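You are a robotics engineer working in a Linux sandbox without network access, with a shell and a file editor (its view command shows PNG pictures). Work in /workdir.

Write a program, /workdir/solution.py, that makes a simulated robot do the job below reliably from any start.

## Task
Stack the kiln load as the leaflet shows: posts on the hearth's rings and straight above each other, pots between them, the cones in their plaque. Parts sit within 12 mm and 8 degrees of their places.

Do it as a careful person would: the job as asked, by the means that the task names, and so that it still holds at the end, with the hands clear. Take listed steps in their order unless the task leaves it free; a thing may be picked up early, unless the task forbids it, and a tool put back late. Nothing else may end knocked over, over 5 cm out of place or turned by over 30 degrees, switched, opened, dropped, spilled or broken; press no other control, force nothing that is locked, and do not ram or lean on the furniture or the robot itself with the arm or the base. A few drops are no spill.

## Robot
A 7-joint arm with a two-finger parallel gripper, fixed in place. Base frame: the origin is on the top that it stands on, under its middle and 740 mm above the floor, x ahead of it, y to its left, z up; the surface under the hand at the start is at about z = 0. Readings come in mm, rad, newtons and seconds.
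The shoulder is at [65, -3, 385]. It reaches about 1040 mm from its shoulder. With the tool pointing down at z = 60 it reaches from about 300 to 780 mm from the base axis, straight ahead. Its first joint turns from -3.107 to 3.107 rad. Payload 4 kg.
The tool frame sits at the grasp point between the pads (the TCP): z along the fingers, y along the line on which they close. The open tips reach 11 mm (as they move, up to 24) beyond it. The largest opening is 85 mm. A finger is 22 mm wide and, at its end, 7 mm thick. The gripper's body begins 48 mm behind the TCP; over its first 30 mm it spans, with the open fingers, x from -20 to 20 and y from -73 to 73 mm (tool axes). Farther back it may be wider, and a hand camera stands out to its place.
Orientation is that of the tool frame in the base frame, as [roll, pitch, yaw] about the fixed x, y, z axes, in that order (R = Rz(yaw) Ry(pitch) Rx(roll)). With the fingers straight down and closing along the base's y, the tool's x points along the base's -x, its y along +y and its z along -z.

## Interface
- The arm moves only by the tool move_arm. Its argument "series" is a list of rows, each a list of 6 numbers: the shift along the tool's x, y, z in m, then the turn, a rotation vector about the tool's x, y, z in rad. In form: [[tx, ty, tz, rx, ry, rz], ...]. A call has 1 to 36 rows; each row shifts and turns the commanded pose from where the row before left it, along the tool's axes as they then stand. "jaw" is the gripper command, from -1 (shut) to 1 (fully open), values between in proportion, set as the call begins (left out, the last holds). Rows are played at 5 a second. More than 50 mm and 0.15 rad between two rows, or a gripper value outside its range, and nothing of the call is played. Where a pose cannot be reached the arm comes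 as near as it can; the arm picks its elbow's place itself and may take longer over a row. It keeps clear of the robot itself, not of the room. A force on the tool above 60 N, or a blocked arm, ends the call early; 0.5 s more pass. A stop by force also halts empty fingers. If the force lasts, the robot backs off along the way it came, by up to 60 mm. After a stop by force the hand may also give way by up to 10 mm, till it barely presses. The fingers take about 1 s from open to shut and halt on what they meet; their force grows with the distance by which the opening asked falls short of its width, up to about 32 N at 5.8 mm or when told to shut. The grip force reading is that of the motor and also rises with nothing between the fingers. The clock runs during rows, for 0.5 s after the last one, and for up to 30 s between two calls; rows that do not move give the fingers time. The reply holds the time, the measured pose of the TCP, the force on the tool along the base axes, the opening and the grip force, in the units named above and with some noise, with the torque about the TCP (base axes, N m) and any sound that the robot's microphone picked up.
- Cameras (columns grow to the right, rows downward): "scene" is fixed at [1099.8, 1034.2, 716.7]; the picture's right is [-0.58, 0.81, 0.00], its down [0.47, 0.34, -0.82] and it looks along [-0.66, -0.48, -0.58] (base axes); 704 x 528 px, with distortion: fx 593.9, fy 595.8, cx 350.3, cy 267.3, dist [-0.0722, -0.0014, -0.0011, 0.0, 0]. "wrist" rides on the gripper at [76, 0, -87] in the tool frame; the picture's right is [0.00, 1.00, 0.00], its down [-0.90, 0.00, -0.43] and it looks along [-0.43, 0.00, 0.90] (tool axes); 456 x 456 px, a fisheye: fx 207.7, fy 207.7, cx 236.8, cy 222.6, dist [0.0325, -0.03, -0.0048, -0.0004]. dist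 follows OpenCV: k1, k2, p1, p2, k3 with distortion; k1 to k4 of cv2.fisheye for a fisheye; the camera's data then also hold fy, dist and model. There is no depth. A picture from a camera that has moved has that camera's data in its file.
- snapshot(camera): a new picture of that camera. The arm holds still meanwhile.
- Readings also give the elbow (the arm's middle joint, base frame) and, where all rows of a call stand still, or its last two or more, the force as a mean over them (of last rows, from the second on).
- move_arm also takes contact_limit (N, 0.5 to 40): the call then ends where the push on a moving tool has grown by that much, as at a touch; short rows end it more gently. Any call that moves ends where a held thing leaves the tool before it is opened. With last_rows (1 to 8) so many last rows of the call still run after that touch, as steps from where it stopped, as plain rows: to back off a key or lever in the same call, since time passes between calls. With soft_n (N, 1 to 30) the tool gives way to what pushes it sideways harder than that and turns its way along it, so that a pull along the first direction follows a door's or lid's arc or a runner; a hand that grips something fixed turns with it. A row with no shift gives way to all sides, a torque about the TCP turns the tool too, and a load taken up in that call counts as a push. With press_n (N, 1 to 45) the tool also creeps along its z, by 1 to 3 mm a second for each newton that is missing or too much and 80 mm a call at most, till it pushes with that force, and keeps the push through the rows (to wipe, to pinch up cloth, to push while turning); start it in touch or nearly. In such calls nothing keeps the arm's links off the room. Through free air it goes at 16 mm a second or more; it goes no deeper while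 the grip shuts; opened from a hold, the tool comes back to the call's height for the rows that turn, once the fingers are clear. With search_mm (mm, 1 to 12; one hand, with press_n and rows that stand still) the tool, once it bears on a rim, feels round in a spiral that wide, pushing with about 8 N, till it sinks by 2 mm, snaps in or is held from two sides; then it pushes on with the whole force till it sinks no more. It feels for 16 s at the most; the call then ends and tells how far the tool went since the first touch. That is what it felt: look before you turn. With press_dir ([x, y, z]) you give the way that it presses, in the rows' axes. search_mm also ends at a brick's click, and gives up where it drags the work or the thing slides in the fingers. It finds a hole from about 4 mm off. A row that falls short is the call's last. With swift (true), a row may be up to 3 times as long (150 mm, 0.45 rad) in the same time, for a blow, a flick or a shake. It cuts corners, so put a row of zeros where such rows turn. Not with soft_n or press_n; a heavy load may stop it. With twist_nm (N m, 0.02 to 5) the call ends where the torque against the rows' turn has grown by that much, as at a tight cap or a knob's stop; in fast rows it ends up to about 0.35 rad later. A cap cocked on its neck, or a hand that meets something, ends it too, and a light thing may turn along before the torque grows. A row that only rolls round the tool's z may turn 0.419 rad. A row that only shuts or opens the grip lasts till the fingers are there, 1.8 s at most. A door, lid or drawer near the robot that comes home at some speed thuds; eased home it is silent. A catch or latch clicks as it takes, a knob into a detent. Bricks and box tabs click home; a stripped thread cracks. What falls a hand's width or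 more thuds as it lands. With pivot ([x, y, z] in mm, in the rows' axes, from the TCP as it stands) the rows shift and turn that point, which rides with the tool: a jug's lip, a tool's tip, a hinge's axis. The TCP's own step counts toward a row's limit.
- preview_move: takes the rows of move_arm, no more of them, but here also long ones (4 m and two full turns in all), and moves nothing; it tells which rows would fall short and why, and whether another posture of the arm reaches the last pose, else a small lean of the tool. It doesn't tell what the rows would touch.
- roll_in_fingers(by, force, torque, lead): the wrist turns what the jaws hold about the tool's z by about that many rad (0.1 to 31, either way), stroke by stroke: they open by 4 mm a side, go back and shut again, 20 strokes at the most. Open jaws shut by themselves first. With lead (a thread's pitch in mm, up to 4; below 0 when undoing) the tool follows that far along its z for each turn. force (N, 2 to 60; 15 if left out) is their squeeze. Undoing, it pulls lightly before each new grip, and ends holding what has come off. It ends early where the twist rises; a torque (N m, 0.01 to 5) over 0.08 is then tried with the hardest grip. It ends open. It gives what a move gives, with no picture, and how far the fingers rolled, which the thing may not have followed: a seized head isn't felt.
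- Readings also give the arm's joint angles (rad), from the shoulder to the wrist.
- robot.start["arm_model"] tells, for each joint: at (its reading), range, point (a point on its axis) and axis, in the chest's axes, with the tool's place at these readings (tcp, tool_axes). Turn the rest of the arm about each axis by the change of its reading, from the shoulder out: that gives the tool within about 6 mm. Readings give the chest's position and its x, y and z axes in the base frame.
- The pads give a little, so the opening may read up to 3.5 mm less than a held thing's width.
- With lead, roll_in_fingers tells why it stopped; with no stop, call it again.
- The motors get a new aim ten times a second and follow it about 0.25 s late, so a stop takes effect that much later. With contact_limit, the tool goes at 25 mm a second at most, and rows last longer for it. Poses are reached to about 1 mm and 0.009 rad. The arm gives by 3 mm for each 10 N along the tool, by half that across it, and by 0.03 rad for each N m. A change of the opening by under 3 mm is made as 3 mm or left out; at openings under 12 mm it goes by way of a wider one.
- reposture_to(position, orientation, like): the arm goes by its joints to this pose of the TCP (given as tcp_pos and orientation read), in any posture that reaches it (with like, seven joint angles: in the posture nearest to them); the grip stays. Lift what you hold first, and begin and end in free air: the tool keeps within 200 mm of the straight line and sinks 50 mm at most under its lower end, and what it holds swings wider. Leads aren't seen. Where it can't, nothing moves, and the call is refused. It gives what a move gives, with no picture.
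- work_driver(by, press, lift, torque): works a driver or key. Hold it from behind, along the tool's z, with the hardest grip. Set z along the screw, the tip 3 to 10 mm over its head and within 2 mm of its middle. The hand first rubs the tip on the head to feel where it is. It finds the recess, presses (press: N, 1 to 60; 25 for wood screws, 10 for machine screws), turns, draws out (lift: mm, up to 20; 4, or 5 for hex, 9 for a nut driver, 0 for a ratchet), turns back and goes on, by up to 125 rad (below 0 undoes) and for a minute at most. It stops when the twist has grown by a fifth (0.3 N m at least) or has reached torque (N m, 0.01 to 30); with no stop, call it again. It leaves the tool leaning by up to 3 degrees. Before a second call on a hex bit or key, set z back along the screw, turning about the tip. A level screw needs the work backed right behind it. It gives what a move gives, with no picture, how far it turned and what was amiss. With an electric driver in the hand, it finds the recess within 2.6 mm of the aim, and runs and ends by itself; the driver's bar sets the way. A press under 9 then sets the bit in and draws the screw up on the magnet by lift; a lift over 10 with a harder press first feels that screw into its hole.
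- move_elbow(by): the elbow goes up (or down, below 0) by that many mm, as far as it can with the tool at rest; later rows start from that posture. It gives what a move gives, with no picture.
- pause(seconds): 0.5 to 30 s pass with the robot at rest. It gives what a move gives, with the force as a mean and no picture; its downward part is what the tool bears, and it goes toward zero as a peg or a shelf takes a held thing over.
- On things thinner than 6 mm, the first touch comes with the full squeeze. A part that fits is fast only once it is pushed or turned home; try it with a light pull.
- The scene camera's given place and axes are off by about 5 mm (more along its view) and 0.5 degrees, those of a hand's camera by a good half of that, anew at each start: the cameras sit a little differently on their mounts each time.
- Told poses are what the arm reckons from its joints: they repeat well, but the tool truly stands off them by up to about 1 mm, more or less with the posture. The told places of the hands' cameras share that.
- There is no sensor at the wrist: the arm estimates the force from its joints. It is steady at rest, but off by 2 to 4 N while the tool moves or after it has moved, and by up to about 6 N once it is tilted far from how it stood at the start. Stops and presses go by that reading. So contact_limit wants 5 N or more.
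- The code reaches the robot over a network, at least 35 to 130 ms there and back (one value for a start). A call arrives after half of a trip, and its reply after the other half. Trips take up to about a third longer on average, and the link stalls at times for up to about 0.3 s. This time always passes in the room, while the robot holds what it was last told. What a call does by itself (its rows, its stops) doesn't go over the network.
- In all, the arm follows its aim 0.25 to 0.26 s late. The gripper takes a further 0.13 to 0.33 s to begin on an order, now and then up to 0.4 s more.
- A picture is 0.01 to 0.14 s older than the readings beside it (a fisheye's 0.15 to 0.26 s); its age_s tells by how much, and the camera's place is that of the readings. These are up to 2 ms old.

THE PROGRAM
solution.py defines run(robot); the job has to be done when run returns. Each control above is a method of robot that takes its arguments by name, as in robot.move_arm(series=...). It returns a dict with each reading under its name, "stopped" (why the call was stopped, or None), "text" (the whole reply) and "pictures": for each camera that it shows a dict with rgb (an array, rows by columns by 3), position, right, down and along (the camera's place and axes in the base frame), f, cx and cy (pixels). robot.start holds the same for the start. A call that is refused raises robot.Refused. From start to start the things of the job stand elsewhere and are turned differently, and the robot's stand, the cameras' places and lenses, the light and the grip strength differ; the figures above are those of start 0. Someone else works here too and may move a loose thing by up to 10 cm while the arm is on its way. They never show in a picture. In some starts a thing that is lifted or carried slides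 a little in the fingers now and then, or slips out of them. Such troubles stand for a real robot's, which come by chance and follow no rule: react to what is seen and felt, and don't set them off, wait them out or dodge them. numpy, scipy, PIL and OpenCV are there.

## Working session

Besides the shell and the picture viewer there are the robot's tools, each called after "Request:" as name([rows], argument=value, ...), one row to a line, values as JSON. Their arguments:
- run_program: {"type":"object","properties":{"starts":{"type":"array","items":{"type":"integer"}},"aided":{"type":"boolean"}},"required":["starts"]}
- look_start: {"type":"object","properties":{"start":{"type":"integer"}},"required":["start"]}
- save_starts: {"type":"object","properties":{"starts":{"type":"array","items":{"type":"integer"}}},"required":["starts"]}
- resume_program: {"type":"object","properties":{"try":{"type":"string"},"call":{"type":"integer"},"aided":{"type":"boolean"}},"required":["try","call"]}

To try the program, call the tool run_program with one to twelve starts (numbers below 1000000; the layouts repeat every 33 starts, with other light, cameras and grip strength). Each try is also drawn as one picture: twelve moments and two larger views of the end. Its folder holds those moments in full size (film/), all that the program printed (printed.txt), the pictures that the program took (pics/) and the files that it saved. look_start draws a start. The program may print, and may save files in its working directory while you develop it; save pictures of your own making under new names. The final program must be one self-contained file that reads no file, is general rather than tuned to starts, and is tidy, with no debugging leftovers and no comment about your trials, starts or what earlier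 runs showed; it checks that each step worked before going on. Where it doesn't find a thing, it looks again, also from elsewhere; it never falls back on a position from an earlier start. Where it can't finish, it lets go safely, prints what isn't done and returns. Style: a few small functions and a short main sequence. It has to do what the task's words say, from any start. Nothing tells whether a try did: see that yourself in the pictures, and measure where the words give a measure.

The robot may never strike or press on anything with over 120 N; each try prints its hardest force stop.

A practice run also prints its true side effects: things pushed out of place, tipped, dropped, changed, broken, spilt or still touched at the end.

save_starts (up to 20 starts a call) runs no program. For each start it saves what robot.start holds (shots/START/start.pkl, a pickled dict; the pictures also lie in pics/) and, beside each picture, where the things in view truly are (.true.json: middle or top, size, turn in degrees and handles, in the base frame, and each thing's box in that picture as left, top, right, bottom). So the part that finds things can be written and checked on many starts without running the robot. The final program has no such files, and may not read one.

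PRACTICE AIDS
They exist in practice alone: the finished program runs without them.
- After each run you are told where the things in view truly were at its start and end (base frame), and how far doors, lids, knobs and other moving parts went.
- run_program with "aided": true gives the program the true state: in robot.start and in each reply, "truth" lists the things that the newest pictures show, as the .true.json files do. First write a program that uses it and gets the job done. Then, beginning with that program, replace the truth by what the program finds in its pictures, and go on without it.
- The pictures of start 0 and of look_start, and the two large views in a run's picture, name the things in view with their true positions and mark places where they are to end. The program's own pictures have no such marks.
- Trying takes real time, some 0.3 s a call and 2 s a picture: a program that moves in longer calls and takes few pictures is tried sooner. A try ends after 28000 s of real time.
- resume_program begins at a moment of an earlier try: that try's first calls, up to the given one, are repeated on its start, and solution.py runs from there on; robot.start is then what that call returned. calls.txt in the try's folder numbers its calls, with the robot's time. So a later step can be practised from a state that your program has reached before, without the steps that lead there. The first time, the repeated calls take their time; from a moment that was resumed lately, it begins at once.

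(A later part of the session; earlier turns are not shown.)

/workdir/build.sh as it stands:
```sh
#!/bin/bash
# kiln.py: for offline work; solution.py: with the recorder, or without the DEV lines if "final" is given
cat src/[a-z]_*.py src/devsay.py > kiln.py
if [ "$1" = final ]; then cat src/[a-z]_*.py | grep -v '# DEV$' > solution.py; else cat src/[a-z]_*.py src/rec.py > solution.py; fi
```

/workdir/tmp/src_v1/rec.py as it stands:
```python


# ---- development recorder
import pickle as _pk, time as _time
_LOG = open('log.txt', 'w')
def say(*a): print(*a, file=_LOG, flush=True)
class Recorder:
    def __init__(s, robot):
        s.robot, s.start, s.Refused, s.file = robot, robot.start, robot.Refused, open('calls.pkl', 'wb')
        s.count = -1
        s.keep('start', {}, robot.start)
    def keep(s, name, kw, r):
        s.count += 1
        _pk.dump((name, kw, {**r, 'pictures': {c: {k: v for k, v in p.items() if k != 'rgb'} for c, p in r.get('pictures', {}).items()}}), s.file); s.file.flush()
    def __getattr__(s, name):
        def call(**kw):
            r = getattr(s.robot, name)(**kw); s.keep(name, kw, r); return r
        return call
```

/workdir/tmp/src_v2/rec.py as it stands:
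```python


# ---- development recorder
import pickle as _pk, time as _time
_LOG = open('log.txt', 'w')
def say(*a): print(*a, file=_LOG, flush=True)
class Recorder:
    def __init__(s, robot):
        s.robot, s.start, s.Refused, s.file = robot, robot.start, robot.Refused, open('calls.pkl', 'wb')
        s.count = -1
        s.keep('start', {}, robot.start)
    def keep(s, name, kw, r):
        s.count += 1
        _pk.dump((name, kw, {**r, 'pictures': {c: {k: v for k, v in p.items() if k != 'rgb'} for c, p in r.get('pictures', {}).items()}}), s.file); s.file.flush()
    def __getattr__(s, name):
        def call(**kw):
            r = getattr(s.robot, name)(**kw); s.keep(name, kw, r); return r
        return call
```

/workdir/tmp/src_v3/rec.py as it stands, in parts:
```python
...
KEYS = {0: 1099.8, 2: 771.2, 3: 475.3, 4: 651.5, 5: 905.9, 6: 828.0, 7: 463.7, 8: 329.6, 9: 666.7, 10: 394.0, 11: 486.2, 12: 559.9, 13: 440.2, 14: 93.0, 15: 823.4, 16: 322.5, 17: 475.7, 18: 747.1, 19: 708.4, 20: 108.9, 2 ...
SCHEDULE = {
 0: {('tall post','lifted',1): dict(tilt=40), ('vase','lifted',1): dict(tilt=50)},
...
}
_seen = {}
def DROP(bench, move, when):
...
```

```bash
cd /workdir; cp src/rec.py tmp/rec_drops.py; python - <<'EOF'
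import re
s=open('src/rec.py').read()
a=s.index('SCHEDULE = {'); b=s.index('_seen = {}')
open('src/rec.py','w').write(s[:a]+'SCHEDULE = {}\n'+s[b:])
EOF
./build.sh; python -c "import solution" ; rm -f log.txt
```

```text
(no output)
```

Request:
run_program(starts=[115,116,117,118,119,120,121,122,123,124,125,126])

```text
start 115: the program ran to its end; ended at 32 s after 1 calls; force stops 0; side effects: none; picture: runs/019_start115/film.png
truly, at the start (base frame, mm): tall kiln post middle [594.0, 342.0, 42.0], turned -134.0 degrees; sake cup middle [663.0, 325.0, 35.0], turned 180.0 degrees; tall kiln post middle [598.0, 400.0, 42.0], turned 180.0 degrees; sake cup middle [663.0, 407.0, 35.0], turned 180.0 degrees; tall kiln post middle [598.0, 475.0, 42.0], turned 180.0 degrees; sake cup middle [663.0, 489.0, 35.0], turned 180.0 degrees; round kiln shelf middle [800.0, 380.0, 56.0], turned 180.0 degrees; short kiln post middle [302.0, 325.0, 32.0], turned 180.0 degrees; sauce dish middle [181.0, 274.0, 21.0], turned -174.0 degrees; short kiln post middle [302.0, 400.0, 32.0], turned 180.0 degrees; sauce dish middle [234.0, 493.0, 26.0], turned -1.0 degrees; short kiln post middle [289.0, 494.0, 32.0], turned 33.0 degrees; sauce dish middle [121.0, 609.0, 26.0], turned 2.0 degrees; round kiln shelf middle [100.0, 380.0, 56.0], turned 180.0 degrees; bud vase middle [665.0, 583.0, 43.0], turned -120.0 degrees; bud vase middle [532.0, 584.0, 43.0], turned 12.0 degrees
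truly, at the end (base frame, mm): tall kiln post middle [594.0, 342.0, 42.0], turned -134.0 degrees; sake cup middle [663.0, 325.0, 35.0], turned 180.0 degrees; tall kiln post middle [598.0, 400.0, 42.0], turned 180.0 degrees; sake cup middle [663.0, 407.0, 35.0], turned 180.0 degrees; tall kiln post middle [598.0, 475.0, 42.0], turned 180.0 degrees; sake cup middle [663.0, 489.0, 35.0], turned 180.0 degrees; round kiln shelf middle [800.0, 380.0, 56.0], turned 180.0 degrees; short kiln post middle [302.0, 325.0, 32.0], turned 180.0 degrees; sauce dish middle [181.0, 274.0, 21.0], turned -174.0 degrees; short kiln post middle [302.0, 400.0, 32.0], turned 180.0 degrees; sauce dish middle [234.0, 493.0, 26.0], turned -1.0 degrees; short kiln post middle [289.0, 494.0, 32.0], turned 33.0 degrees; sauce dish middle [121.0, 609.0, 26.0], turned 2.0 degrees; round kiln shelf middle [100.0, 380.0, 56.0], turned 180.0 degrees; bud vase middle [665.0, 583.0, 43.0], turned -120.0 degrees; bud vase middle [532.0, 584.0, 43.0], turned 12.0 degrees
Looking again: no tall post was found that can be brought to its place.
CRASH

start 116: the program ran to its end; ended at 738 s after 403 calls; force stops 0; side effects: none; picture: runs/019_start116/film.png
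truly, at the start (base frame, mm): tall kiln post middle [593.0, 308.0, 42.0], turned -59.0 degrees; sake cup middle [663.0, 325.0, 35.0], turned -180.0 degrees; tall kiln post middle [602.0, 420.0, 42.0], turned 118.0 degrees; sake cup middle [707.0, 250.0, 23.0], turned -104.0 degrees; tall kiln post middle [598.0, 475.0, 42.0], turned -180.0 degrees; sake cup middle [663.0, 489.0, 35.0], turned -180.0 degrees; round kiln shelf middle [800.0, 380.0, 56.0], turned -180.0 degrees; short kiln post middle [302.0, 325.0, 32.0], turned 180.0 degrees; sauce dish middle [225.0, 351.0, 26.0], turned 115.0 degrees; short kiln post middle [302.0, 400.0, 32.0], turned 180.0 degrees; sauce dish middle [219.0, 482.0, 26.0], turned 106.0 degrees; short kiln post middle [302.0, 475.0, 32.0], turned -180.0 degrees; sauce dish middle [191.0, 605.0, 26.0], turned 97.0 degrees; round kiln shelf middle [100.0, 380.0, 56.0], turned -180.0 degrees; bud vase middle [528.0, 606.0, 43.0], turned -64.0 degrees; bud vase middle [721.0, 597.0, 43.0], turned -54.0 degrees
truly, at the end (base frame, mm): sake cup middle [405.0, 375.0, 71.0], turned -89.0 degrees; tall kiln post middle [393.0, 434.0, 78.0], turned -165.0 degrees; round kiln shelf middle [453.0, 400.0, 112.0], turned 102.0 degrees; short kiln post middle [393.0, 435.0, 136.0], turned 165.0 degrees; sauce dish middle [403.0, 376.0, 130.0], turned 66.0 degrees; round kiln shelf middle [452.0, 401.0, 160.0], turned 21.0 degrees; bud vase middle [496.0, 374.0, 195.0], turned -79.0 degrees; bud vase middle [404.0, 375.0, 195.0], turned 6.0 degrees; cone plaque middle [449.0, 443.0, 172.0], turned 180.0 degrees; yellow witness cone middle [485.0, 447.0, 204.0], turned 179.0 degrees; orange witness cone middle [450.0, 446.0, 204.0], turned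 180.0 degrees; purple witness cone middle [413.0, 447.0, 204.0], turned 180.0 degrees; kiln hearth middle [450.0, 400.0, 30.0], turned -180.0 degrees; kiln ware board middle [450.0, 450.0, 26.0], turned 180.0 degrees; kiln leaflet middle [437.0, 119.0, 133.0], turned 180.0 degrees
The kiln load is stacked.

start 117: the program ran to its end; ended at 920 s after 495 calls; force stops 0; side effects: none; picture: runs/019_start117/film.png
truly, at the start (base frame, mm): tall kiln post middle [602.0, 313.0, 42.0], turned 65.0 degrees; sake cup middle [663.0, 325.0, 35.0], turned -180.0 degrees; tall kiln post middle [598.0, 400.0, 42.0], turned -180.0 degrees; sake cup middle [663.0, 407.0, 35.0], turned -180.0 degrees; tall kiln post middle [598.0, 475.0, 42.0], turned -180.0 degrees; sake cup middle [663.0, 489.0, 35.0], turned -180.0 degrees; round kiln shelf middle [800.0, 380.0, 56.0], turned -180.0 degrees; short kiln post middle [302.0, 325.0, 32.0], turned 180.0 degrees; sauce dish middle [205.0, 294.0, 26.0], turned -81.0 degrees; short kiln post middle [302.0, 400.0, 32.0], turned 180.0 degrees; sauce dish middle [237.0, 407.0, 26.0], turned -180.0 degrees; short kiln post middle [302.0, 475.0, 32.0], turned -180.0 degrees; sauce dish middle [74.0, 629.0, 20.0], turned 55.0 degrees; round kiln shelf middle [100.0, 380.0, 56.0], turned -180.0 degrees; bud vase middle [838.0, 565.0, 43.0], turned -33.0 degrees; bud vase middle [673.0, 578.0, 43.0], turned -172.0 degrees
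truly, at the end (base frame, mm): sake cup middle [450.0, 453.0, 71.0], turned -165.0 degrees; tall kiln post middle [508.0, 434.0, 78.0], turned 180.0 degrees; sake cup middle [404.0, 373.0, 71.0], turned 120.0 degrees; tall kiln post middle [393.0, 434.0, 78.0], turned -165.0 degrees; sake cup middle [495.0, 374.0, 71.0], turned 180.0 degrees; round kiln shelf middle [450.0, 397.0, 112.0], turned 101.0 degrees; short kiln post middle [393.0, 434.0, 136.0], turned 150.0 degrees; short kiln post middle [508.0, 434.0, 136.0], turned 165.0 degrees; sauce dish middle [451.0, 454.0, 130.0], turned 165.0 degrees; sauce dish middle [404.0, 375.0, 130.0], turned 77.0 degrees; round kiln shelf middle [449.0, 398.0, 160.0], turned 23.0 degrees; bud vase middle [406.0, 375.0, 195.0], turned 47.0 degrees; bud vase middle [497.0, 374.0, 195.0], turned -172.0 degrees; cone plaque middle [450.0, 442.0, 172.0], turned 180.0 degrees; yellow witness cone middle [485.0, 444.0, 204.0], turned 180.0 degrees; orange witness cone middle [449.0, 445.0, 204.0], turned 180.0 degrees
Looking again: the vase is not where it was.
Looking again: the yellow cone did not come to stand.
The kiln load is stacked.

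start 118: the program ran to its end; ended at 811 s after 427 calls; force stops 0; side effects: none; picture: runs/019_start118/film.png
truly, at the start (base frame, mm): tall kiln post middle [598.0, 325.0, 42.0], turned -180.0 degrees; sake cup middle [663.0, 325.0, 35.0], turned 180.0 degrees; tall kiln post middle [598.0, 400.0, 42.0], turned -180.0 degrees; sake cup middle [663.0, 407.0, 35.0], turned -180.0 degrees; tall kiln post middle [598.0, 475.0, 42.0], turned -180.0 degrees; sake cup middle [661.0, 514.0, 35.0], turned 24.0 degrees; round kiln shelf middle [800.0, 380.0, 56.0], turned -180.0 degrees; short kiln post middle [302.0, 325.0, 32.0], turned 180.0 degrees; sauce dish middle [237.0, 325.0, 26.0], turned -180.0 degrees; short kiln post middle [302.0, 400.0, 32.0], turned 180.0 degrees; sauce dish middle [235.0, 448.0, 26.0], turned 152.0 degrees; short kiln post middle [302.0, 475.0, 32.0], turned -180.0 degrees; sauce dish middle [108.0, 613.0, 26.0], turned 13.0 degrees; round kiln shelf middle [100.0, 380.0, 56.0], turned -180.0 degrees; bud vase middle [738.0, 567.0, 43.0], turned 2.0 degrees; bud vase middle [667.0, 599.0, 43.0], turned -139.0 degrees
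truly, at the end (base frame, mm): sake cup middle [403.0, 374.0, 71.0], turned 120.0 degrees; tall kiln post middle [390.0, 434.0, 78.0], turned -165.0 degrees; round kiln shelf middle [449.0, 402.0, 112.0], turned -163.0 degrees; short kiln post middle [391.0, 434.0, 136.0], turned 150.0 degrees; sauce dish middle [402.0, 373.0, 130.0], turned -31.0 degrees; round kiln shelf middle [450.0, 402.0, 160.0], turned 24.0 degrees; bud vase middle [402.0, 375.0, 195.0], turned 62.0 degrees; bud vase middle [493.0, 375.0, 195.0], turned -138.0 degrees; cone plaque middle [448.0, 444.0, 172.0], turned 180.0 degrees; yellow witness cone middle [484.0, 444.0, 204.0], turned -179.0 degrees; orange witness cone middle [446.0, 442.0, 204.0], turned -59.0 degrees; purple witness cone middle [413.0, 447.0, 204.0], turned -179.0 degrees; kiln hearth middle [450.0, 400.0, 30.0], turned -180.0 degrees; kiln ware board middle [450.0, 450.0, 26.0], turned -180.0 degrees
The kiln load is stacked.

start 119: the program ran to its end; ended at 816 s after 433 calls; force stops 0; side effects: none; picture: runs/019_start119/film.png
truly, at the start (base frame, mm): tall kiln post middle [591.0, 337.0, 42.0], turned 57.0 degrees; sake cup middle [663.0, 325.0, 35.0], turned 180.0 degrees; tall kiln post middle [598.0, 400.0, 42.0], turned -180.0 degrees; sake cup middle [663.0, 407.0, 35.0], turned -180.0 degrees; tall kiln post middle [598.0, 475.0, 42.0], turned -180.0 degrees; sake cup middle [725.0, 517.0, 35.0], turned -79.0 degrees; round kiln shelf middle [800.0, 380.0, 56.0], turned -180.0 degrees; short kiln post middle [302.0, 325.0, 32.0], turned 180.0 degrees; sauce dish middle [229.0, 316.0, 26.0], turned -118.0 degrees; short kiln post middle [305.0, 420.0, 32.0], turned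 163.0 degrees; sauce dish middle [234.0, 466.0, 26.0], turned 115.0 degrees; short kiln post middle [302.0, 475.0, 32.0], turned -180.0 degrees; sauce dish middle [138.0, 606.0, 26.0], turned -134.0 degrees; round kiln shelf middle [100.0, 380.0, 56.0], turned -180.0 degrees; bud vase middle [712.0, 612.0, 43.0], turned 83.0 degrees; bud vase middle [592.0, 602.0, 43.0], turned -171.0 degrees
truly, at the end (base frame, mm): sake cup middle [451.0, 454.0, 71.0], turned -165.0 degrees; sake cup middle [404.0, 374.0, 71.0], turned 120.0 degrees; tall kiln post middle [392.0, 435.0, 78.0], turned -180.0 degrees; round kiln shelf middle [451.0, 400.0, 112.0], turned -169.0 degrees; short kiln post middle [393.0, 435.0, 136.0], turned 165.0 degrees; sauce dish middle [404.0, 374.0, 130.0], turned -99.0 degrees; round kiln shelf middle [449.0, 401.0, 160.0], turned 23.0 degrees; bud vase middle [403.0, 376.0, 195.0], turned 143.0 degrees; bud vase middle [494.0, 374.0, 195.0], turned 174.0 degrees; cone plaque middle [450.0, 444.0, 172.0], turned 179.0 degrees; yellow witness cone middle [486.0, 448.0, 204.0], turned 180.0 degrees; orange witness cone middle [452.0, 445.0, 204.0], turned 60.0 degrees; purple witness cone middle [412.0, 445.0, 204.0], turned -60.0 degrees; kiln hearth middle [450.0, 400.0, 30.0], turned -180.0 degrees; kiln ware board middle [450.0, 450.0, 26.0], turned -180.0 degrees; kiln leaflet middle [520.0, 121.0, 133.0], turned -177.0 degrees
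Looking again: the fingers missed the dish.
The kiln load is stacked.

start 120: the program ran to its end; ended at 805 s after 426 calls; force stops 0; side effects: none; picture: runs/019_start120/film.png
truly, at the start (base frame, mm): tall kiln post middle [598.0, 325.0, 42.0], turned -180.0 degrees; sake cup middle [654.0, 308.0, 35.0], turned 0.0 degrees; tall kiln post middle [598.0, 400.0, 42.0], turned -180.0 degrees; sake cup middle [663.0, 407.0, 35.0], turned 180.0 degrees; tall kiln post middle [598.0, 475.0, 42.0], turned -180.0 degrees; sake cup middle [663.0, 489.0, 35.0], turned -180.0 degrees; round kiln shelf middle [800.0, 380.0, 56.0], turned -180.0 degrees; short kiln post middle [302.0, 325.0, 32.0], turned 180.0 degrees; sauce dish middle [237.0, 325.0, 26.0], turned 180.0 degrees; short kiln post middle [312.0, 388.0, 32.0], turned -26.0 degrees; sauce dish middle [217.0, 412.0, 26.0], turned -35.0 degrees; short kiln post middle [308.0, 466.0, 32.0], turned -174.0 degrees; sauce dish middle [101.0, 592.0, 26.0], turned 1.0 degrees; round kiln shelf middle [100.0, 380.0, 56.0], turned -180.0 degrees; bud vase middle [824.0, 514.0, 43.0], turned -154.0 degrees; bud vase middle [654.0, 577.0, 43.0], turned 97.0 degrees
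truly, at the end (base frame, mm): sake cup middle [405.0, 375.0, 71.0], turned 120.0 degrees; tall kiln post middle [394.0, 434.0, 78.0], turned -165.0 degrees; round kiln shelf middle [449.0, 400.0, 112.0], turned -163.0 degrees; short kiln post middle [393.0, 435.0, 136.0], turned 150.0 degrees; sauce dish middle [405.0, 375.0, 130.0], turned 165.0 degrees; round kiln shelf middle [450.0, 400.0, 160.0], turned 20.0 degrees; bud vase middle [405.0, 375.0, 195.0], turned -77.0 degrees; bud vase middle [494.0, 373.0, 195.0], turned 85.0 degrees; cone plaque middle [450.0, 445.0, 172.0], turned 180.0 degrees; yellow witness cone middle [486.0, 450.0, 204.0], turned 180.0 degrees; orange witness cone middle [450.0, 450.0, 204.0], turned -180.0 degrees; purple witness cone middle [414.0, 449.0, 204.0], turned 180.0 degrees; kiln hearth middle [450.0, 400.0, 30.0], turned -180.0 degrees; kiln ware board middle [450.0, 450.0, 26.0], turned -180.0 degrees; kiln leaflet middle [480.0, 109.0, 133.0], turned -166.0 degrees
Looking again: the cup is not where it was.
The kiln load is stacked.

start 121: the program ran to its end; ended at 756 s after 408 calls; force stops 0; side effects: none; picture: runs/019_start121/film.png
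truly, at the start (base frame, mm): tall kiln post middle [598.0, 325.0, 42.0], turned -180.0 degrees; sake cup middle [663.0, 325.0, 35.0], turned 180.0 degrees; tall kiln post middle [598.0, 400.0, 42.0], turned -180.0 degrees; sake cup middle [663.0, 407.0, 35.0], turned -180.0 degrees; tall kiln post middle [598.0, 475.0, 42.0], turned -180.0 degrees; sake cup middle [692.0, 512.0, 35.0], turned 97.0 degrees; round kiln shelf middle [800.0, 380.0, 56.0], turned -180.0 degrees; short kiln post middle [302.0, 325.0, 32.0], turned 180.0 degrees; sauce dish middle [218.0, 294.0, 26.0], turned 3.0 degrees; short kiln post middle [302.0, 400.0, 32.0], turned 180.0 degrees; sauce dish middle [330.0, 629.0, 20.0], turned 172.0 degrees; short kiln post middle [302.0, 475.0, 32.0], turned -180.0 degrees; sauce dish middle [414.0, 596.0, 26.0], turned -22.0 degrees; round kiln shelf middle [100.0, 380.0, 56.0], turned -180.0 degrees; bud vase middle [688.0, 590.0, 43.0], turned 165.0 degrees; bud vase middle [751.0, 583.0, 43.0], turned -93.0 degrees
truly, at the end (base frame, mm): sake cup middle [405.0, 375.0, 71.0], turned 121.0 degrees; tall kiln post middle [392.0, 434.0, 78.0], turned -180.0 degrees; round kiln shelf middle [448.0, 399.0, 112.0], turned 104.0 degrees; short kiln post middle [392.0, 435.0, 136.0], turned 162.0 degrees; sauce dish middle [403.0, 376.0, 130.0], turned -166.0 degrees; round kiln shelf middle [449.0, 402.0, 160.0], turned 20.0 degrees; bud vase middle [494.0, 373.0, 195.0], turned 179.0 degrees; bud vase middle [404.0, 376.0, 195.0], turned -33.0 degrees; cone plaque middle [451.0, 445.0, 172.0], turned 180.0 degrees; yellow witness cone middle [486.0, 449.0, 204.0], turned -180.0 degrees; orange witness cone middle [451.0, 449.0, 204.0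], turned 180.0 degrees; purple witness cone middle [416.0, 449.0, 204.0], turned 180.0 degrees; kiln hearth middle [450.0, 400.0, 30.0], turned -180.0 degrees; kiln ware board middle [450.0, 450.0, 26.0], turned 180.0 degrees; kiln leaflet middle [382.0, 129.0, 133.0], turned 172.0 degrees
The kiln load is stacked.

start 122: the program ran to its end; ended at 778 s after 431 calls; force stops 0; side effects: none; picture: runs/019_start122/film.png
truly, at the start (base frame, mm): tall kiln post middle [598.0, 310.0, 42.0], turned -77.0 degrees; sake cup middle [665.0, 314.0, 35.0], turned 139.0 degrees; tall kiln post middle [598.0, 400.0, 42.0], turned -180.0 degrees; sake cup middle [663.0, 407.0, 35.0], turned -180.0 degrees; tall kiln post middle [598.0, 475.0, 42.0], turned -180.0 degrees; sake cup middle [776.0, 514.0, 35.0], turned -142.0 degrees; round kiln shelf middle [800.0, 380.0, 56.0], turned -180.0 degrees; short kiln post middle [302.0, 325.0, 32.0], turned 180.0 degrees; sauce dish middle [237.0, 325.0, 26.0], turned -180.0 degrees; short kiln post middle [302.0, 400.0, 32.0], turned 180.0 degrees; sauce dish middle [237.0, 407.0, 26.0], turned -180.0 degrees; short kiln post middle [302.0, 475.0, 32.0], turned -180.0 degrees; sauce dish middle [448.0, 584.0, 26.0], turned 79.0 degrees; round kiln shelf middle [100.0, 380.0, 56.0], turned -180.0 degrees; bud vase middle [774.0, 585.0, 43.0], turned -175.0 degrees; bud vase middle [668.0, 593.0, 43.0], turned -48.0 degrees
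truly, at the end (base frame, mm): sake cup middle [450.0, 453.0, 71.0], turned 154.0 degrees; tall kiln post middle [508.0, 434.0, 78.0], turned -164.0 degrees; sake cup middle [405.0, 375.0, 71.0], turned 120.0 degrees; tall kiln post middle [393.0, 434.0, 78.0], turned 180.0 degrees; round kiln shelf middle [450.0, 399.0, 112.0], turned -169.0 degrees; short kiln post middle [393.0, 435.0, 136.0], turned 150.0 degrees; sauce dish middle [405.0, 375.0, 130.0], turned 63.0 degrees; round kiln shelf middle [451.0, 400.0, 160.0], turned 21.0 degrees; bud vase middle [404.0, 376.0, 195.0], turned -79.0 degrees; bud vase middle [495.0, 372.0, 195.0], turned -48.0 degrees; cone plaque middle [450.0, 444.0, 172.0], turned 180.0 degrees; yellow witness cone middle [485.0, 447.0, 204.0], turned -180.0 degrees; orange witness cone middle [450.0, 447.0, 204.0], turned 180.0 degrees; purple witness cone middle [414.0, 448.0, 204.0], turned -180.0 degrees; kiln hearth middle [450.0, 400.0, 30.0], turned -180.0 degrees; kiln ware board middle [450.0, 450.0, 26.0], turned -180.0 degrees
Looking again: the vase is not where it was.
The kiln load is stacked.

start 123: the program ran to its end; ended at 780 s after 412 calls; force stops 0; side effects: none; picture: runs/019_start123/film.png
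truly, at the start (base frame, mm): tall kiln post middle [608.0, 317.0, 42.0], turned 179.0 degrees; sake cup middle [663.0, 325.0, 35.0], turned 180.0 degrees; tall kiln post middle [598.0, 400.0, 42.0], turned -180.0 degrees; sake cup middle [663.0, 407.0, 35.0], turned -180.0 degrees; tall kiln post middle [598.0, 475.0, 42.0], turned -180.0 degrees; sake cup middle [665.0, 517.0, 35.0], turned -172.0 degrees; round kiln shelf middle [800.0, 380.0, 56.0], turned -180.0 degrees; short kiln post middle [302.0, 325.0, 32.0], turned 180.0 degrees; sauce dish middle [212.0, 369.0, 26.0], turned 173.0 degrees; short kiln post middle [302.0, 400.0, 32.0], turned 180.0 degrees; sauce dish middle [398.0, 598.0, 26.0], turned -22.0 degrees; short kiln post middle [304.0, 460.0, 32.0], turned 96.0 degrees; sauce dish middle [126.0, 628.0, 20.0], turned -27.0 degrees; round kiln shelf middle [100.0, 380.0, 56.0], turned -180.0 degrees; bud vase middle [735.0, 591.0, 43.0], turned 49.0 degrees; bud vase middle [830.0, 585.0, 43.0], turned 34.0 degrees
truly, at the end (base frame, mm): tall kiln post middle [508.0, 434.0, 78.0], turned -167.0 degrees; sake cup middle [450.0, 454.0, 71.0], turned -165.0 degrees; sake cup middle [404.0, 374.0, 71.0], turned 120.0 degrees; tall kiln post middle [392.0, 434.0, 78.0], turned -165.0 degrees; round kiln shelf middle [451.0, 401.0, 112.0], turned -168.0 degrees; short kiln post middle [392.0, 434.0, 136.0], turned 150.0 degrees; sauce dish middle [403.0, 375.0, 130.0], turned -13.0 degrees; round kiln shelf middle [449.0, 399.0, 160.0], turned 24.0 degrees; bud vase middle [494.0, 375.0, 195.0], turned 94.0 degrees; bud vase middle [403.0, 377.0, 195.0], turned 124.0 degrees; cone plaque middle [450.0, 444.0, 172.0], turned -180.0 degrees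; yellow witness cone middle [487.0, 447.0, 204.0], turned 180.0 degrees; orange witness cone middle [451.0, 447.0, 204.0], turned 179.0 degrees; purple witness cone middle [412.0, 443.0, 204.0], turned -60.0 degrees; kiln hearth middle [450.0, 400.0, 30.0], turned -180.0 degrees; kiln ware board middle [450.0, 450.0, 26.0], turned -180.0 degrees
The kiln load is stacked.

start 124: the program ran to its end; ended at 753 s after 408 calls; force stops 0; side effects: none; picture: runs/019_start124/film.png
truly, at the start (base frame, mm): tall kiln post middle [598.0, 325.0, 42.0], turned -180.0 degrees; sake cup middle [663.0, 325.0, 35.0], turned -180.0 degrees; tall kiln post middle [598.0, 400.0, 42.0], turned -180.0 degrees; sake cup middle [663.0, 407.0, 35.0], turned -180.0 degrees; tall kiln post middle [607.0, 466.0, 42.0], turned -173.0 degrees; sake cup middle [663.0, 489.0, 35.0], turned -180.0 degrees; round kiln shelf middle [800.0, 380.0, 56.0], turned -180.0 degrees; short kiln post middle [293.0, 334.0, 32.0], turned 32.0 degrees; sauce dish middle [230.0, 294.0, 26.0], turned -171.0 degrees; short kiln post middle [311.0, 396.0, 32.0], turned -170.0 degrees; sauce dish middle [140.0, 627.0, 21.0], turned 76.0 degrees; short kiln post middle [302.0, 475.0, 32.0], turned 180.0 degrees; sauce dish middle [213.0, 435.0, 26.0], turned -32.0 degrees; round kiln shelf middle [100.0, 380.0, 56.0], turned -180.0 degrees; bud vase middle [510.0, 605.0, 43.0], turned 180.0 degrees; bud vase middle [813.0, 575.0, 43.0], turned 92.0 degrees
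truly, at the end (base frame, mm): sake cup middle [405.0, 374.0, 71.0], turned 120.0 degrees; tall kiln post middle [394.0, 433.0, 78.0], turned -158.0 degrees; round kiln shelf middle [451.0, 399.0, 112.0], turned 101.0 degrees; short kiln post middle [393.0, 435.0, 136.0], turned 3.0 degrees; sauce dish middle [403.0, 376.0, 130.0], turned 90.0 degrees; round kiln shelf middle [451.0, 398.0, 160.0], turned 21.0 degrees; bud vase middle [495.0, 374.0, 195.0], turned 165.0 degrees; bud vase middle [405.0, 374.0, 195.0], turned -178.0 degrees; cone plaque middle [450.0, 443.0, 172.0], turned 180.0 degrees; yellow witness cone middle [488.0, 441.0, 204.0], turned 60.0 degrees; orange witness cone middle [448.0, 446.0, 204.0], turned -179.0 degrees; purple witness cone middle [414.0, 446.0, 204.0], turned -180.0 degrees; kiln hearth middle [450.0, 400.0, 30.0], turned -180.0 degrees; kiln ware board middle [450.0, 450.0, 26.0], turned 180.0 degrees; kiln leaflet middle [442.0, 132.0, 133.0], turned 176.0 degrees
The kiln load is stacked.

start 125: the program ran to its end; ended at 32 s after 1 calls; force stops 0; side effects: none; picture: runs/019_start125/film.png
truly, at the start (base frame, mm): tall kiln post middle [585.0, 345.0, 42.0], turned 174.0 degrees; sake cup middle [663.0, 325.0, 35.0], turned -180.0 degrees; tall kiln post middle [592.0, 414.0, 42.0], turned -155.0 degrees; sake cup middle [663.0, 407.0, 35.0], turned -180.0 degrees; tall kiln post middle [598.0, 475.0, 42.0], turned -180.0 degrees; sake cup middle [663.0, 489.0, 35.0], turned -180.0 degrees; round kiln shelf middle [800.0, 380.0, 56.0], turned -180.0 degrees; short kiln post middle [301.0, 338.0, 32.0], turned -39.0 degrees; sauce dish middle [191.0, 286.0, 26.0], turned 140.0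 degrees; short kiln post middle [302.0, 400.0, 32.0], turned 180.0 degrees; sauce dish middle [237.0, 407.0, 26.0], turned 180.0 degrees; short kiln post middle [302.0, 475.0, 32.0], turned 180.0 degrees; sauce dish middle [237.0, 489.0, 26.0], turned -180.0 degrees; round kiln shelf middle [100.0, 380.0, 56.0], turned -180.0 degrees; bud vase middle [836.0, 613.0, 43.0], turned -140.0 degrees; bud vase middle [670.0, 590.0, 43.0], turned -141.0 degrees
truly, at the end (base frame, mm): tall kiln post middle [585.0, 345.0, 42.0], turned 174.0 degrees; sake cup middle [663.0, 325.0, 35.0], turned -180.0 degrees; tall kiln post middle [592.0, 414.0, 42.0], turned -155.0 degrees; sake cup middle [663.0, 407.0, 35.0], turned -180.0 degrees; tall kiln post middle [598.0, 475.0, 42.0], turned -180.0 degrees; sake cup middle [663.0, 489.0, 35.0], turned -180.0 degrees; round kiln shelf middle [800.0, 380.0, 56.0], turned -180.0 degrees; short kiln post middle [301.0, 338.0, 32.0], turned -39.0 degrees; sauce dish middle [191.0, 286.0, 26.0], turned 140.0 degrees; short kiln post middle [302.0, 400.0, 32.0], turned 180.0 degrees; sauce dish middle [237.0, 407.0, 26.0], turned 180.0 degrees; short kiln post middle [302.0, 475.0, 32.0], turned 180.0 degrees; sauce dish middle [237.0, 489.0, 26.0], turned -180.0 degrees; round kiln shelf middle [100.0, 380.0, 56.0], turned -180.0 degrees; bud vase middle [836.0, 613.0, 43.0], turned -140.0 degrees; bud vase middle [670.0, 590.0, 43.0], turned -141.0 degrees
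Looking again: no tall post was found that can be brought to its place.
CRASH

start 126: the program ran to its end; ended at 743 s after 403 calls; force stops 0; side effects: none; picture: runs/019_start126/film.png
truly, at the start (base frame, mm): tall kiln post middle [548.0, 325.0, 42.0], turned -180.0 degrees; sake cup middle [613.0, 325.0, 35.0], turned 180.0 degrees; tall kiln post middle [548.0, 400.0, 42.0], turned -180.0 degrees; sake cup middle [613.0, 407.0, 35.0], turned -180.0 degrees; tall kiln post middle [548.0, 475.0, 42.0], turned -180.0 degrees; sake cup middle [613.0, 489.0, 35.0], turned -180.0 degrees; round kiln shelf middle [750.0, 380.0, 56.0], turned -180.0 degrees; short kiln post middle [252.0, 325.0, 32.0], turned 180.0 degrees; sauce dish middle [187.0, 325.0, 26.0], turned -180.0 degrees; short kiln post middle [252.0, 400.0, 32.0], turned 180.0 degrees; sauce dish middle [159.0, 460.0, 26.0], turned -59.0 degrees; short kiln post middle [252.0, 475.0, 32.0], turned -180.0 degrees; sauce dish middle [422.0, 575.0, 26.0], turned 147.0 degrees; round kiln shelf middle [50.0, 380.0, 56.0], turned -180.0 degrees; bud vase middle [535.0, 603.0, 43.0], turned 29.0 degrees; bud vase middle [723.0, 595.0, 43.0], turned -118.0 degrees
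truly, at the end (base frame, mm): tall kiln post middle [459.0, 434.0, 78.0], turned -165.0 degrees; sake cup middle [355.0, 374.0, 71.0], turned -165.0 degrees; tall kiln post middle [343.0, 434.0, 78.0], turned -165.0 degrees; round kiln shelf middle [399.0, 400.0, 112.0], turned 102.0 degrees; short kiln post middle [343.0, 436.0, 136.0], turned 150.0 degrees; sauce dish middle [354.0, 375.0, 130.0], turned -104.0 degrees; round kiln shelf middle [400.0, 401.0, 160.0], turned 15.0 degrees; bud vase middle [445.0, 373.0, 195.0], turned 14.0 degrees; bud vase middle [355.0, 374.0, 195.0], turned -28.0 degrees; cone plaque middle [400.0, 444.0, 172.0], turned 179.0 degrees; yellow witness cone middle [434.0, 443.0, 204.0], turned -60.0 degrees; orange witness cone middle [401.0, 448.0, 204.0], turned 180.0 degrees; purple witness cone middle [364.0, 448.0, 204.0], turned 179.0 degrees; kiln hearth middle [400.0, 400.0, 30.0], turned -180.0 degrees; kiln ware board middle [400.0, 450.0, 26.0], turned 180.0 degrees; kiln leaflet middle [372.0, 112.0, 133.0], turned -171.0 degrees
The kiln load is stacked.
```

```bash
cd /workdir; for s in 115 125; do echo == $s; cut -c1-220 runs/019_start$s/log.txt | head -60; ls runs/019_start$s/pics; done
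```

```text
== 115
   board [ 0.06  0.18  0.03  0.07  0.74 -0.02] 0.8446607493651797
      guess shelf standing [822.46 413.57  16.  ] 0 0.81
      guess shelf standing [462.28 615.59  34.11] 21 0.69
      guess shelf standing [781.94 417.87  45.75] 29 0.52
      guess shelf standing [794.47 370.6   56.  ] 0 0.93
   found shelf [794.47 370.6   56.  ] 0 0.93
   found shelf [822.46 413.57  16.  ] 0 0.81
      guess cup standing [660.91 319.14  35.  ] 0 0.94
      guess cup standing [659.86 399.99  35.  ] 0 0.88
      guess cup standing [659.18 481.4   35.  ] 0 0.81
   found cup [660.91 319.14  35.  ] 0 0.94
   found cup [659.86 399.99  35.  ] 0 0.88
   found cup [659.18 481.4   35.  ] 0 0.81
      guess dish standing [387.15 396.74  68.31] 50 0.4
      guess dish standing [509.54 398.5   68.54] 53 0.4
      guess dish standing [785.38 470.82  76.71] 36 0.4
      guess dish lying [626.54 335.35  35.43] 85 0.52
      guess dish lying [699.4  389.62  35.61] 87 0.51
      guess dish lying [300.8  314.62  35.31] 80 0.44
      guess dish lying [300.91 390.15  35.52] 86 0.54
      guess dish lying [951.41 208.31  23.36] 68 0.57
      guess dish lying [554.95 359.82  68.09] 82 0.36
      guess vase standing [660.31 573.86  43.  ] 0 0.61
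      guess vase standing [528.46 574.48  43.  ] 0 0.63
      guess vase standing [677.16 596.61  43.  ] 0 0.51
      guess vase lying [529.04 583.75  33.62] 83 0.63
      guess vase lying [677.64 617.    27.04] 80 0.53
      guess vase lying [665.58 581.76  33.61] 82 0.56
      guess vase lying [658.89 575.22  33.46] 100 0.56
      guess vase lying [528.77 579.13  33.74] 94 0.66
      guess vase lying [533.61 616.89  27.47] 91 0.48
      guess vase lying [529.73 590.01  33.52] 75 0.82
   found vase [529.73 590.01  33.52] 75 0.82
   found vase [660.31 573.86  43.  ] 0 0.61
      guess plaque standing [350.03 212.81   8.  ] 0 0.37
      guess plaque standing [674.4  232.09   8.  ] 0 0.37
      guess plaque standing [448.32 442.98  56.  ] 0 0.37
      guess plaque standing [391.52 337.47  56.  ] 0 0.35
      guess plaque standing [391.22 412.84  56.  ] 0 0.4
      guess tall post standing [591.09 334.43  42.  ] 0 0.81
      guess tall post standing [594.47 391.26  42.  ] 0 0.55
      guess tall post standing [594.11 464.36  42.  ] 0 0.65
      guess tall post standing [311.43 300.28  42.  ] 0 0.63
      guess tall post lying [605.16 420.92  24.96] 103 0.47
      guess tall post lying [598.73 352.12  25.02] 92 0.69
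      guess tall post lying [597.23 348.21  25.4 ] 83 0.69
      guess tall post lying [723.59 600.45  25.1 ] 102 0.43
      guess tall post lying [605.78 500.36  24.89] 98 0.56
      guess tall post lying [611.4  394.61  24.96] 71 0.58
      guess tall post lying [583.57 598.75  24.93] 99 0.45
      guess tall post lying [479.23 599.55  25.15] 91 0.46
      guess tall post lying [364.75 440.59  59.98] 89 0.57
      guess tall post lying [356.21 425.85  60.09] 87 0.58
      guess tall post lying [372.07 457.39  57.2 ] 88 0.54
      guess tall post lying [395.49 320.8   61.07] 88 0.38
      guess tall post lying [378.02 352.04  61.03] 86 0.4
      guess tall post lying [739.74 304.39  73.15] 95 0.44
      guess tall post lying [770.97 311.12  73.12] 92 0.39
      guess tall post lying [719.12 283.99  64.78] 92 0.45
      guess tall post lying [801.58 414.31  72.76] 95 0.37
000_scene.json
000_scene.png
000_wrist.json
000_wrist.png
== 125
   board [ 0.02  0.08  0.07  0.06  0.53 -0.02] 0.8456055248442833
      guess shelf standing [831.82 420.49  16.  ] 0 0.86
      guess shelf standing [769.92 371.19  62.76] 21 0.54
   found shelf [831.82 420.49  16.  ] 0 0.86
   found shelf [769.92 371.19  62.76] 21 0.54
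      guess cup standing [665.08 323.33  35.  ] 0 0.95
      guess cup standing [664.99 404.84  35.  ] 0 0.9
      guess cup standing [664.82 487.22  35.  ] 0 0.85
   found cup [665.08 323.33  35.  ] 0 0.95
   found cup [664.99 404.84  35.  ] 0 0.9
   found cup [664.82 487.22  35.  ] 0 0.85
      guess dish standing [705.51 486.13  79.47] 35 0.44
      guess dish lying [960.84 279.94  23.5 ] 85 0.37
      guess dish lying [625.97 416.65  35.69] 89 0.58
      guess dish lying [702.98 392.21  35.7 ] 89 0.55
      guess dish lying [293.02 363.84  35.43] 88 0.35
      guess dish lying [549.18 348.7   35.57] 72 0.45
      guess vase standing [671.71 589.4   43.  ] 0 0.58
      guess vase standing [836.   609.94  43.  ] 0 0.67
      guess vase lying [678.11 599.94  33.68] 82 0.63
      guess vase lying [843.8  622.14  30.46] 86 0.69
      guess vase lying [872.48 663.38  21.34] 86 0.67
      guess vase lying [838.67 609.75  33.42] 96 0.72
      guess vase lying [672.75 590.31  33.7 ] 85 0.59
      guess vase lying [684.31 615.27  22.63] 80 0.58
      guess vase lying [879.12 671.96  21.12] 92 0.51
      guess vase lying [851.73 635.29  21.28] 85 0.65
   found vase [836.   609.94  43.  ] 0 0.67
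   found vase [671.71 589.4   43.  ] 0 0.58
      guess orange cone standing [370.06 345.53  42.  ] 0 0.41
      guess orange cone standing [572.36 330.88  42.  ] 0 0.42
   found orange cone [572.36 330.88  42.  ] 0 0.42
      guess plaque standing [442.53 494.15  20.  ] 0 0.38
      guess plaque standing [395.33 416.01  56.  ] 0 0.39
      guess plaque standing [452.06 449.5   56.  ] 0 0.36
      guess tall post standing [586.88 341.87  42.  ] 0 0.85
      guess tall post standing [593.51 409.77  42.  ] 0 0.68
      guess tall post standing [599.45 470.33  42.  ] 0 0.6
      guess tall post standing [316.29 318.68  42.  ] 0 0.62
      guess tall post lying [591.97 353.22  25.46] 79 0.72
      guess tall post lying [595.06 359.05  25.  ] 94 0.76
      guess tall post lying [614.56 510.44  24.93] 74 0.45
      guess tall post lying [603.38 434.34  24.98] 92 0.59
      guess tall post lying [601.33 428.89  25.29] 82 0.54
      guess tall post lying [631.1  426.78  25.01] 102 0.55
      guess tall post lying [613.84 480.45  24.88] 75 0.61
      guess tall post lying [748.94 326.51  24.83] 95 0.6
      guess tall post lying [736.36 611.34  25.18] 100 0.5
      guess tall post lying [359.26 428.43  58.77] 90 0.37
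      guess tall post lying [349.9  410.23  58.72] 88 0.36
      guess tall post lying [795.33 456.07 109.6 ] 84 0.54
      guess tall post lying [736.19 420.5  108.22] 94 0.37
      guess tall post lying [794.   437.91 110.59] 91 0.58
      guess tall post lying [702.8  288.68  71.98] 92 0.52
   found tall post [586.88 341.87  42.  ] 0 0.85
   found tall post [593.51 409.77  42.  ] 0 0.68
   found tall post [595.06 359.05  25.  ] 94 0.76
      guess short post standing [306.73 335.31  32.  ] 0 0.85
      guess short post standing [307.44 396.75  32.  ] 0 0.79
      guess short post standing [456.95 300.58  68.  ] 0 0.36
000_scene.json
000_scene.png
000_wrist.json
000_wrist.png
```

```bash
cd /workdir; cat dev.py; python tmp/stats.py 019
```

```text
from kiln import *
import lib,json,pickle,time
from lib import save
np.set_printoptions(precision=2,suppress=True,linewidth=200)
ALL=[0]+list(range(2,33))+[34]
def tool_of(pic):
    t=shift(*pic['position']); t[:3,:3]=np.transpose([pic['right'],pic['down'],pic['along']])
    m=shift(76,0,-87); m[:3,:3]=np.transpose([[0,1,0],unit(np.array([-.9,0,-.43])),unit(np.array([-.43,0,.9]))])
    return t@inv(m)
def mkview(pic,cam=None,opening=85):
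    v=View(pic,cam or Camera(),tool_of(pic),opening); v.rgb=pic['rgb']; return v
def pv(run,n,cam=None,opening=85): return mkview(lib.loadpic(f'runs/{run}/pics/{n:03d}_wrist.png'),cam,opening)
def draw(v,things,s=2,mask=True,gamma=1):
    im=cv2.resize(v.rgb,None,fx=s,fy=s,interpolation=cv2.INTER_CUBIC); im=(255*(im/255.)**gamma).astype(np.uint8)
    if mask:
        cs,_=cv2.findContours(cv2.resize((v.clear>.5).astype(np.uint8),None,fx=s,fy=s),cv2.RETR_LIST,cv2.CHAIN_APPROX_NONE); cv2.drawContours(im,cs,-1,(255,0,255))
    for t in things:
        for p in outline(t,v)[1]: cv2.circle(im,[int(round(x)) for x in (p+.5)*s-.5],1 if s>1.5 else 0,(0,255,255),-1)
    return im
def crop(v,things,n=200,pad=1.3,gamma=1):
    px=v.project(apply(things[0].pose,things[0].kind.rings.reshape(-1,3))); m=(px.max(0)+px.min(0))/2; s=n/np.ptp(px,axis=0).max()/pad
    im=cv2.warpAffine(v.rgb,np.array([[s,0,n/2-s*m[0]],[0,s,n/2-s*m[1]]]),(n,n),flags=cv2.INTER_CUBIC); im=(255*(im/255.)**gamma).astype(np.uint8)
    for t in things:
        for p in outline(t,v)[1]: cv2.circle(im,[int(round(x)) for x in (p-m)*s+n/2],0 if n<250 else 1,(0,255,255),-1)
    return im
def sheet(name,ims,cols):
    H=max(i.shape[0] for i in ims);W=max(i.shape[1] for i in ims)
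    ims=[cv2.copyMakeBorder(i,0,H-i.shape[0],0,W-i.shape[1],0) for i in ims]
    while len(ims)%cols: ims.append(ims[0]*0)
    save(name,np.vstack([np.hstack(ims[i:i+cols]) for i in range(0,len(ims),cols)]))
def text(im,t): cv2.putText(im,str(t),(3,13),0,.45,(0,0,0),3); cv2.putText(im,str(t),(3,13),0,.45,(255,255,0),1); return im
import glob,os
def calls(run):
    f=open(f'/workdir/runs/{run}/calls.pkl','rb'); out=[]; files=sorted(glob.glob(f'/workdir/runs/{run}/pics/*.png'),key=lambda p:int(os.path.basename(p).split('_')[0]))
    while 1:
        try: out.append(pickle.load(f))
        except EOFError: break
    for name,kw,r in out:
        for c,p in r['pictures'].items():
            k=next(x for x in files if x.endswith(c+'.png')); files.remove(k); p['rgb']=cv2.imread(k)[:,:,::-1].copy(); p['file']=os.path.basename(k)
    return out
def rpose(r):
    p=shift(*r['tcp_pos']); p[:3,:3]=Rotation.from_euler('xyz',r['orientation']).as_matrix(); return p
def wviews(cs,cam):
    vs=[]
    for n,kw,r0 in cs:
        if 'tcp_pos' in r0: r=r0
        if 'wrist' in r0['pictures']:
            p=r0['pictures']['wrist']; v=View(p,cam,rpose(r),r['gripper_width']); v.rgb=p['rgb']; v.file=p['file']; v.reading=r; vs.append(v)
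    return vs
NAMES={'tall kiln post':TALL,'short kiln post':SHORT,'sake cup':CUP,'sauce dish':DISH,'round kiln shelf':SHELF,'bud vase':VASE}
def true_things(s): return [(NAMES[t['name']],np.array(t['centre']),t['tilt']) for t in lib.truth(s)]
def setup(run,n=5):
    cs=calls(run); cam=Camera(); vs=wviews(cs,cam); v=mkview(cs[0][2]['pictures']['scene']); res=[]
    H=find_hearth(v); H.pose=max((H.pose@turn('z',k) for k in (0,120,240)),key=lambda p:p[:2,1]@(p[:2,3]-[60,0]))
    adjust([H],vs[:n],freedom(HEARTH),camera_freedom=np.array([3,3,3,.006,.006,.006]),reaches=(12,10,8,6,4,3,2,2))
    g=apply(H.pose,[(x,y,0) for x in range(-420,421,20) for y in range(-100,200,20)])
    cam.cast=np.median(np.vstack([sample(v.tints,v.project(g))[v.shows(v.project(g))] for v in vs[:n]]),0)-BOARD_TINT
    return cs,vs,H,v
def wire(im,v,t,s,col=(0,255,255)):
    R=t.kind.rings; L=[np.r_[r,r[:1]] for r in R]+[R[:,i] for i in range(0,R.shape[1],max(1,R.shape[1]//4))]
    for l in L:
        P=np.vstack([np.linspace(a,b,12) for a,b in zip(l,l[1:])]); cv2.polylines(im,[((v.project(apply(t.pose,P))+.5)*s).astype(np.int32)],0,col)
    return im
class Replay:
    class Refused(Exception): pass
    def __init__(s,run): s.cs=calls(run); s.start=s.cs[0][2]; s.count=0
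    def __getattr__(s,name):
        def call(**kw):
            s.count+=1
            while s.cs[s.count][0]!=name: s.count+=1
            return s.cs[s.count][2]
        return call
019_start115 TROUBLE no tall post was found that can be brought to its place 0
019_start115 Traceback (most recent call last):
019_start115 Traceback (most recent call last):
019_start117 TROUBLE the vase is not where it was 317
019_start117 TROUBLE the yellow cone did not come to stand 410
019_start119 TROUBLE the fingers missed the dish 236
019_start120 TROUBLE the cup is not where it was 77
019_start122 TROUBLE the vase is not where it was 312
019_start125 TROUBLE no tall post was found that can be brought to its place 0
019_start125 Traceback (most recent call last):
019_start125 Traceback (most recent call last):
cup hover 31 q [0.96 0.97] 118 0.97 shift [1.8 1.6 1.4] 123 0.9
cup near 31 q [0.   0.95] 120 0.96 shift [0.7 0.5 0.5] 120 0.3
cup placed 30 q [0.94 0.94] 122 0.96 shift [2.2 1.6 1.5] 124 0.9
dish hover 31 q [0.93 0.94] 126 0.96 shift [2.8 2.7 2.2] 118 1.0
dish near 31 q [0.85 0.93] 120 0.95 shift [1.9 1.9 1.5] 124 0.3
dish placed 30 q [0.95 0.95] 118 0.96 shift [2.1 2.  1.8] 124 1.2
orange cone hover 10 q [0.74 0.75] 118 0.77 shift [1.5 1.1 1. ] 118 0.7
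orange cone near 10 q [0.82 0.82] 121 0.85 shift [0.6 0.5 0.5] 117 0.3
orange cone placed 10 q [0.66 0.67] 124 0.69 shift [2.  1.9 1.5] 126 0.8
plaque hover 10 q [0.9  0.92] 116 0.94 shift [1.  0.8 0.5] 124 0.4
plaque near 10 q [0.91 0.92] 122 0.93 shift [0.6 0.5 0.5] 122 0.3
plaque placed 10 q [0.7  0.84] 122 0.9 shift [2.3 2.1 1.1] 121 0.7
purple cone hover 10 q [0.74 0.76] 123 0.77 shift [1.2 1.1 1. ] 121 0.9
purple cone near 10 q [0.79 0.81] 123 0.84 shift [0.9 0.8 0.7] 126 0.7
purple cone placed 10 q [0.64 0.71] 123 0.72 shift [2.1 1.6 1.2] 121 1.1
shelf hover 20 q [0.73 0.78] 118 0.85 shift [3.9 2.7 2.2] 116 1.3
shelf placed 21 q [0.86 0.86] 118 0.91 shift [6.6 4.  4. ] 118 1.6
short post hover 30 q [0.75 0.79] 123 0.88 shift [1.  0.9 0.9] 121 0.7
short post near 30 q [0.73 0.73] 118 0.86 shift [0.6 0.6 0.5] 116 0.3
short post placed 30 q [0.66 0.86] 118 0.9 shift [2.  1.9 1.9] 116 1.1
tall post hover 30 q [0.79 0.83] 122 0.92 shift [1.5 1.4 1.4] 118 0.7
tall post near 30 q [0.8  0.81] 118 0.9 shift [0.6 0.6 0.5] 117 0.3
tall post placed 30 q [0.73 0.75] 122 0.79 shift [1.7 1.7 1.4] 118 0.9
vase hover 22 q [0.92 0.94] 118 0.96 shift [2.1 1.8 1.5] 118 0.8
vase near 22 q [0. 0.] 117 0.96 shift [1.8 1.2 0.9] 122 0.5
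vase placed 20 q [0.57 0.95] 122 0.96 shift [3.  2.3 2. ] 123 1.3
yellow cone hover 11 q [0.75 0.75] 124 0.78 shift [2.3 1.8 1.4] 118 0.8
yellow cone near 11 q [0.8  0.82] 123 0.83 shift [1.2 0.7 0.7] 118 0.5
yellow cone placed 10 q [0.55 0.59] 118 0.68 shift [2.7 1.6 1.5] 121 1.1
cup 30 touch [0.08 0.64 1.24 1.24 1.38] 019_start116 grip [46.   46.54 47.6  47.7 ]
dish 30 touch [0.02 0.52 1.38 1.48 1.75] 019_start121 grip [ 0.   47.95 48.9  49.7 ]
orange cone 10 touch [-0.1  0.4  0.5  0.5  0.7] 019_start122 grip [17.1 17.1 17.2 17.3]
plaque 10 touch [0.11 0.61 0.61 1.11 3.21] 019_start121 grip [33.9 33.9 34.  34.1]
purple cone 10 touch [0.  0.3 0.5 0.5 0.8] 019_start119 grip [17.1 17.1 17.2 17.3]
shelf 21 touch [-4.64 -4.24 -3.84 -3.74 -2.54] 019_start124 grip [ 8.1 17.6 19.6 21.6]
short post 30 touch [-0.08  0.52  1.12  5.15  6.22] 019_start121 grip [25.5 25.5 25.7 26.1]
tall post 30 touch [-0.02  0.52  0.72  0.82  3.12] 019_start121 grip [25.5 25.5 25.7 26.1]
vase 20 touch [-0.55  0.55  1.02  1.48  1.62] 019_start118 grip [25.2  25.2  25.65 26.1 ]
yellow cone 23 touch [-0.5 -0.2  0.7  0.8  1.4] 019_start118 grip [17.1 17.1 17.2 17.3]
```

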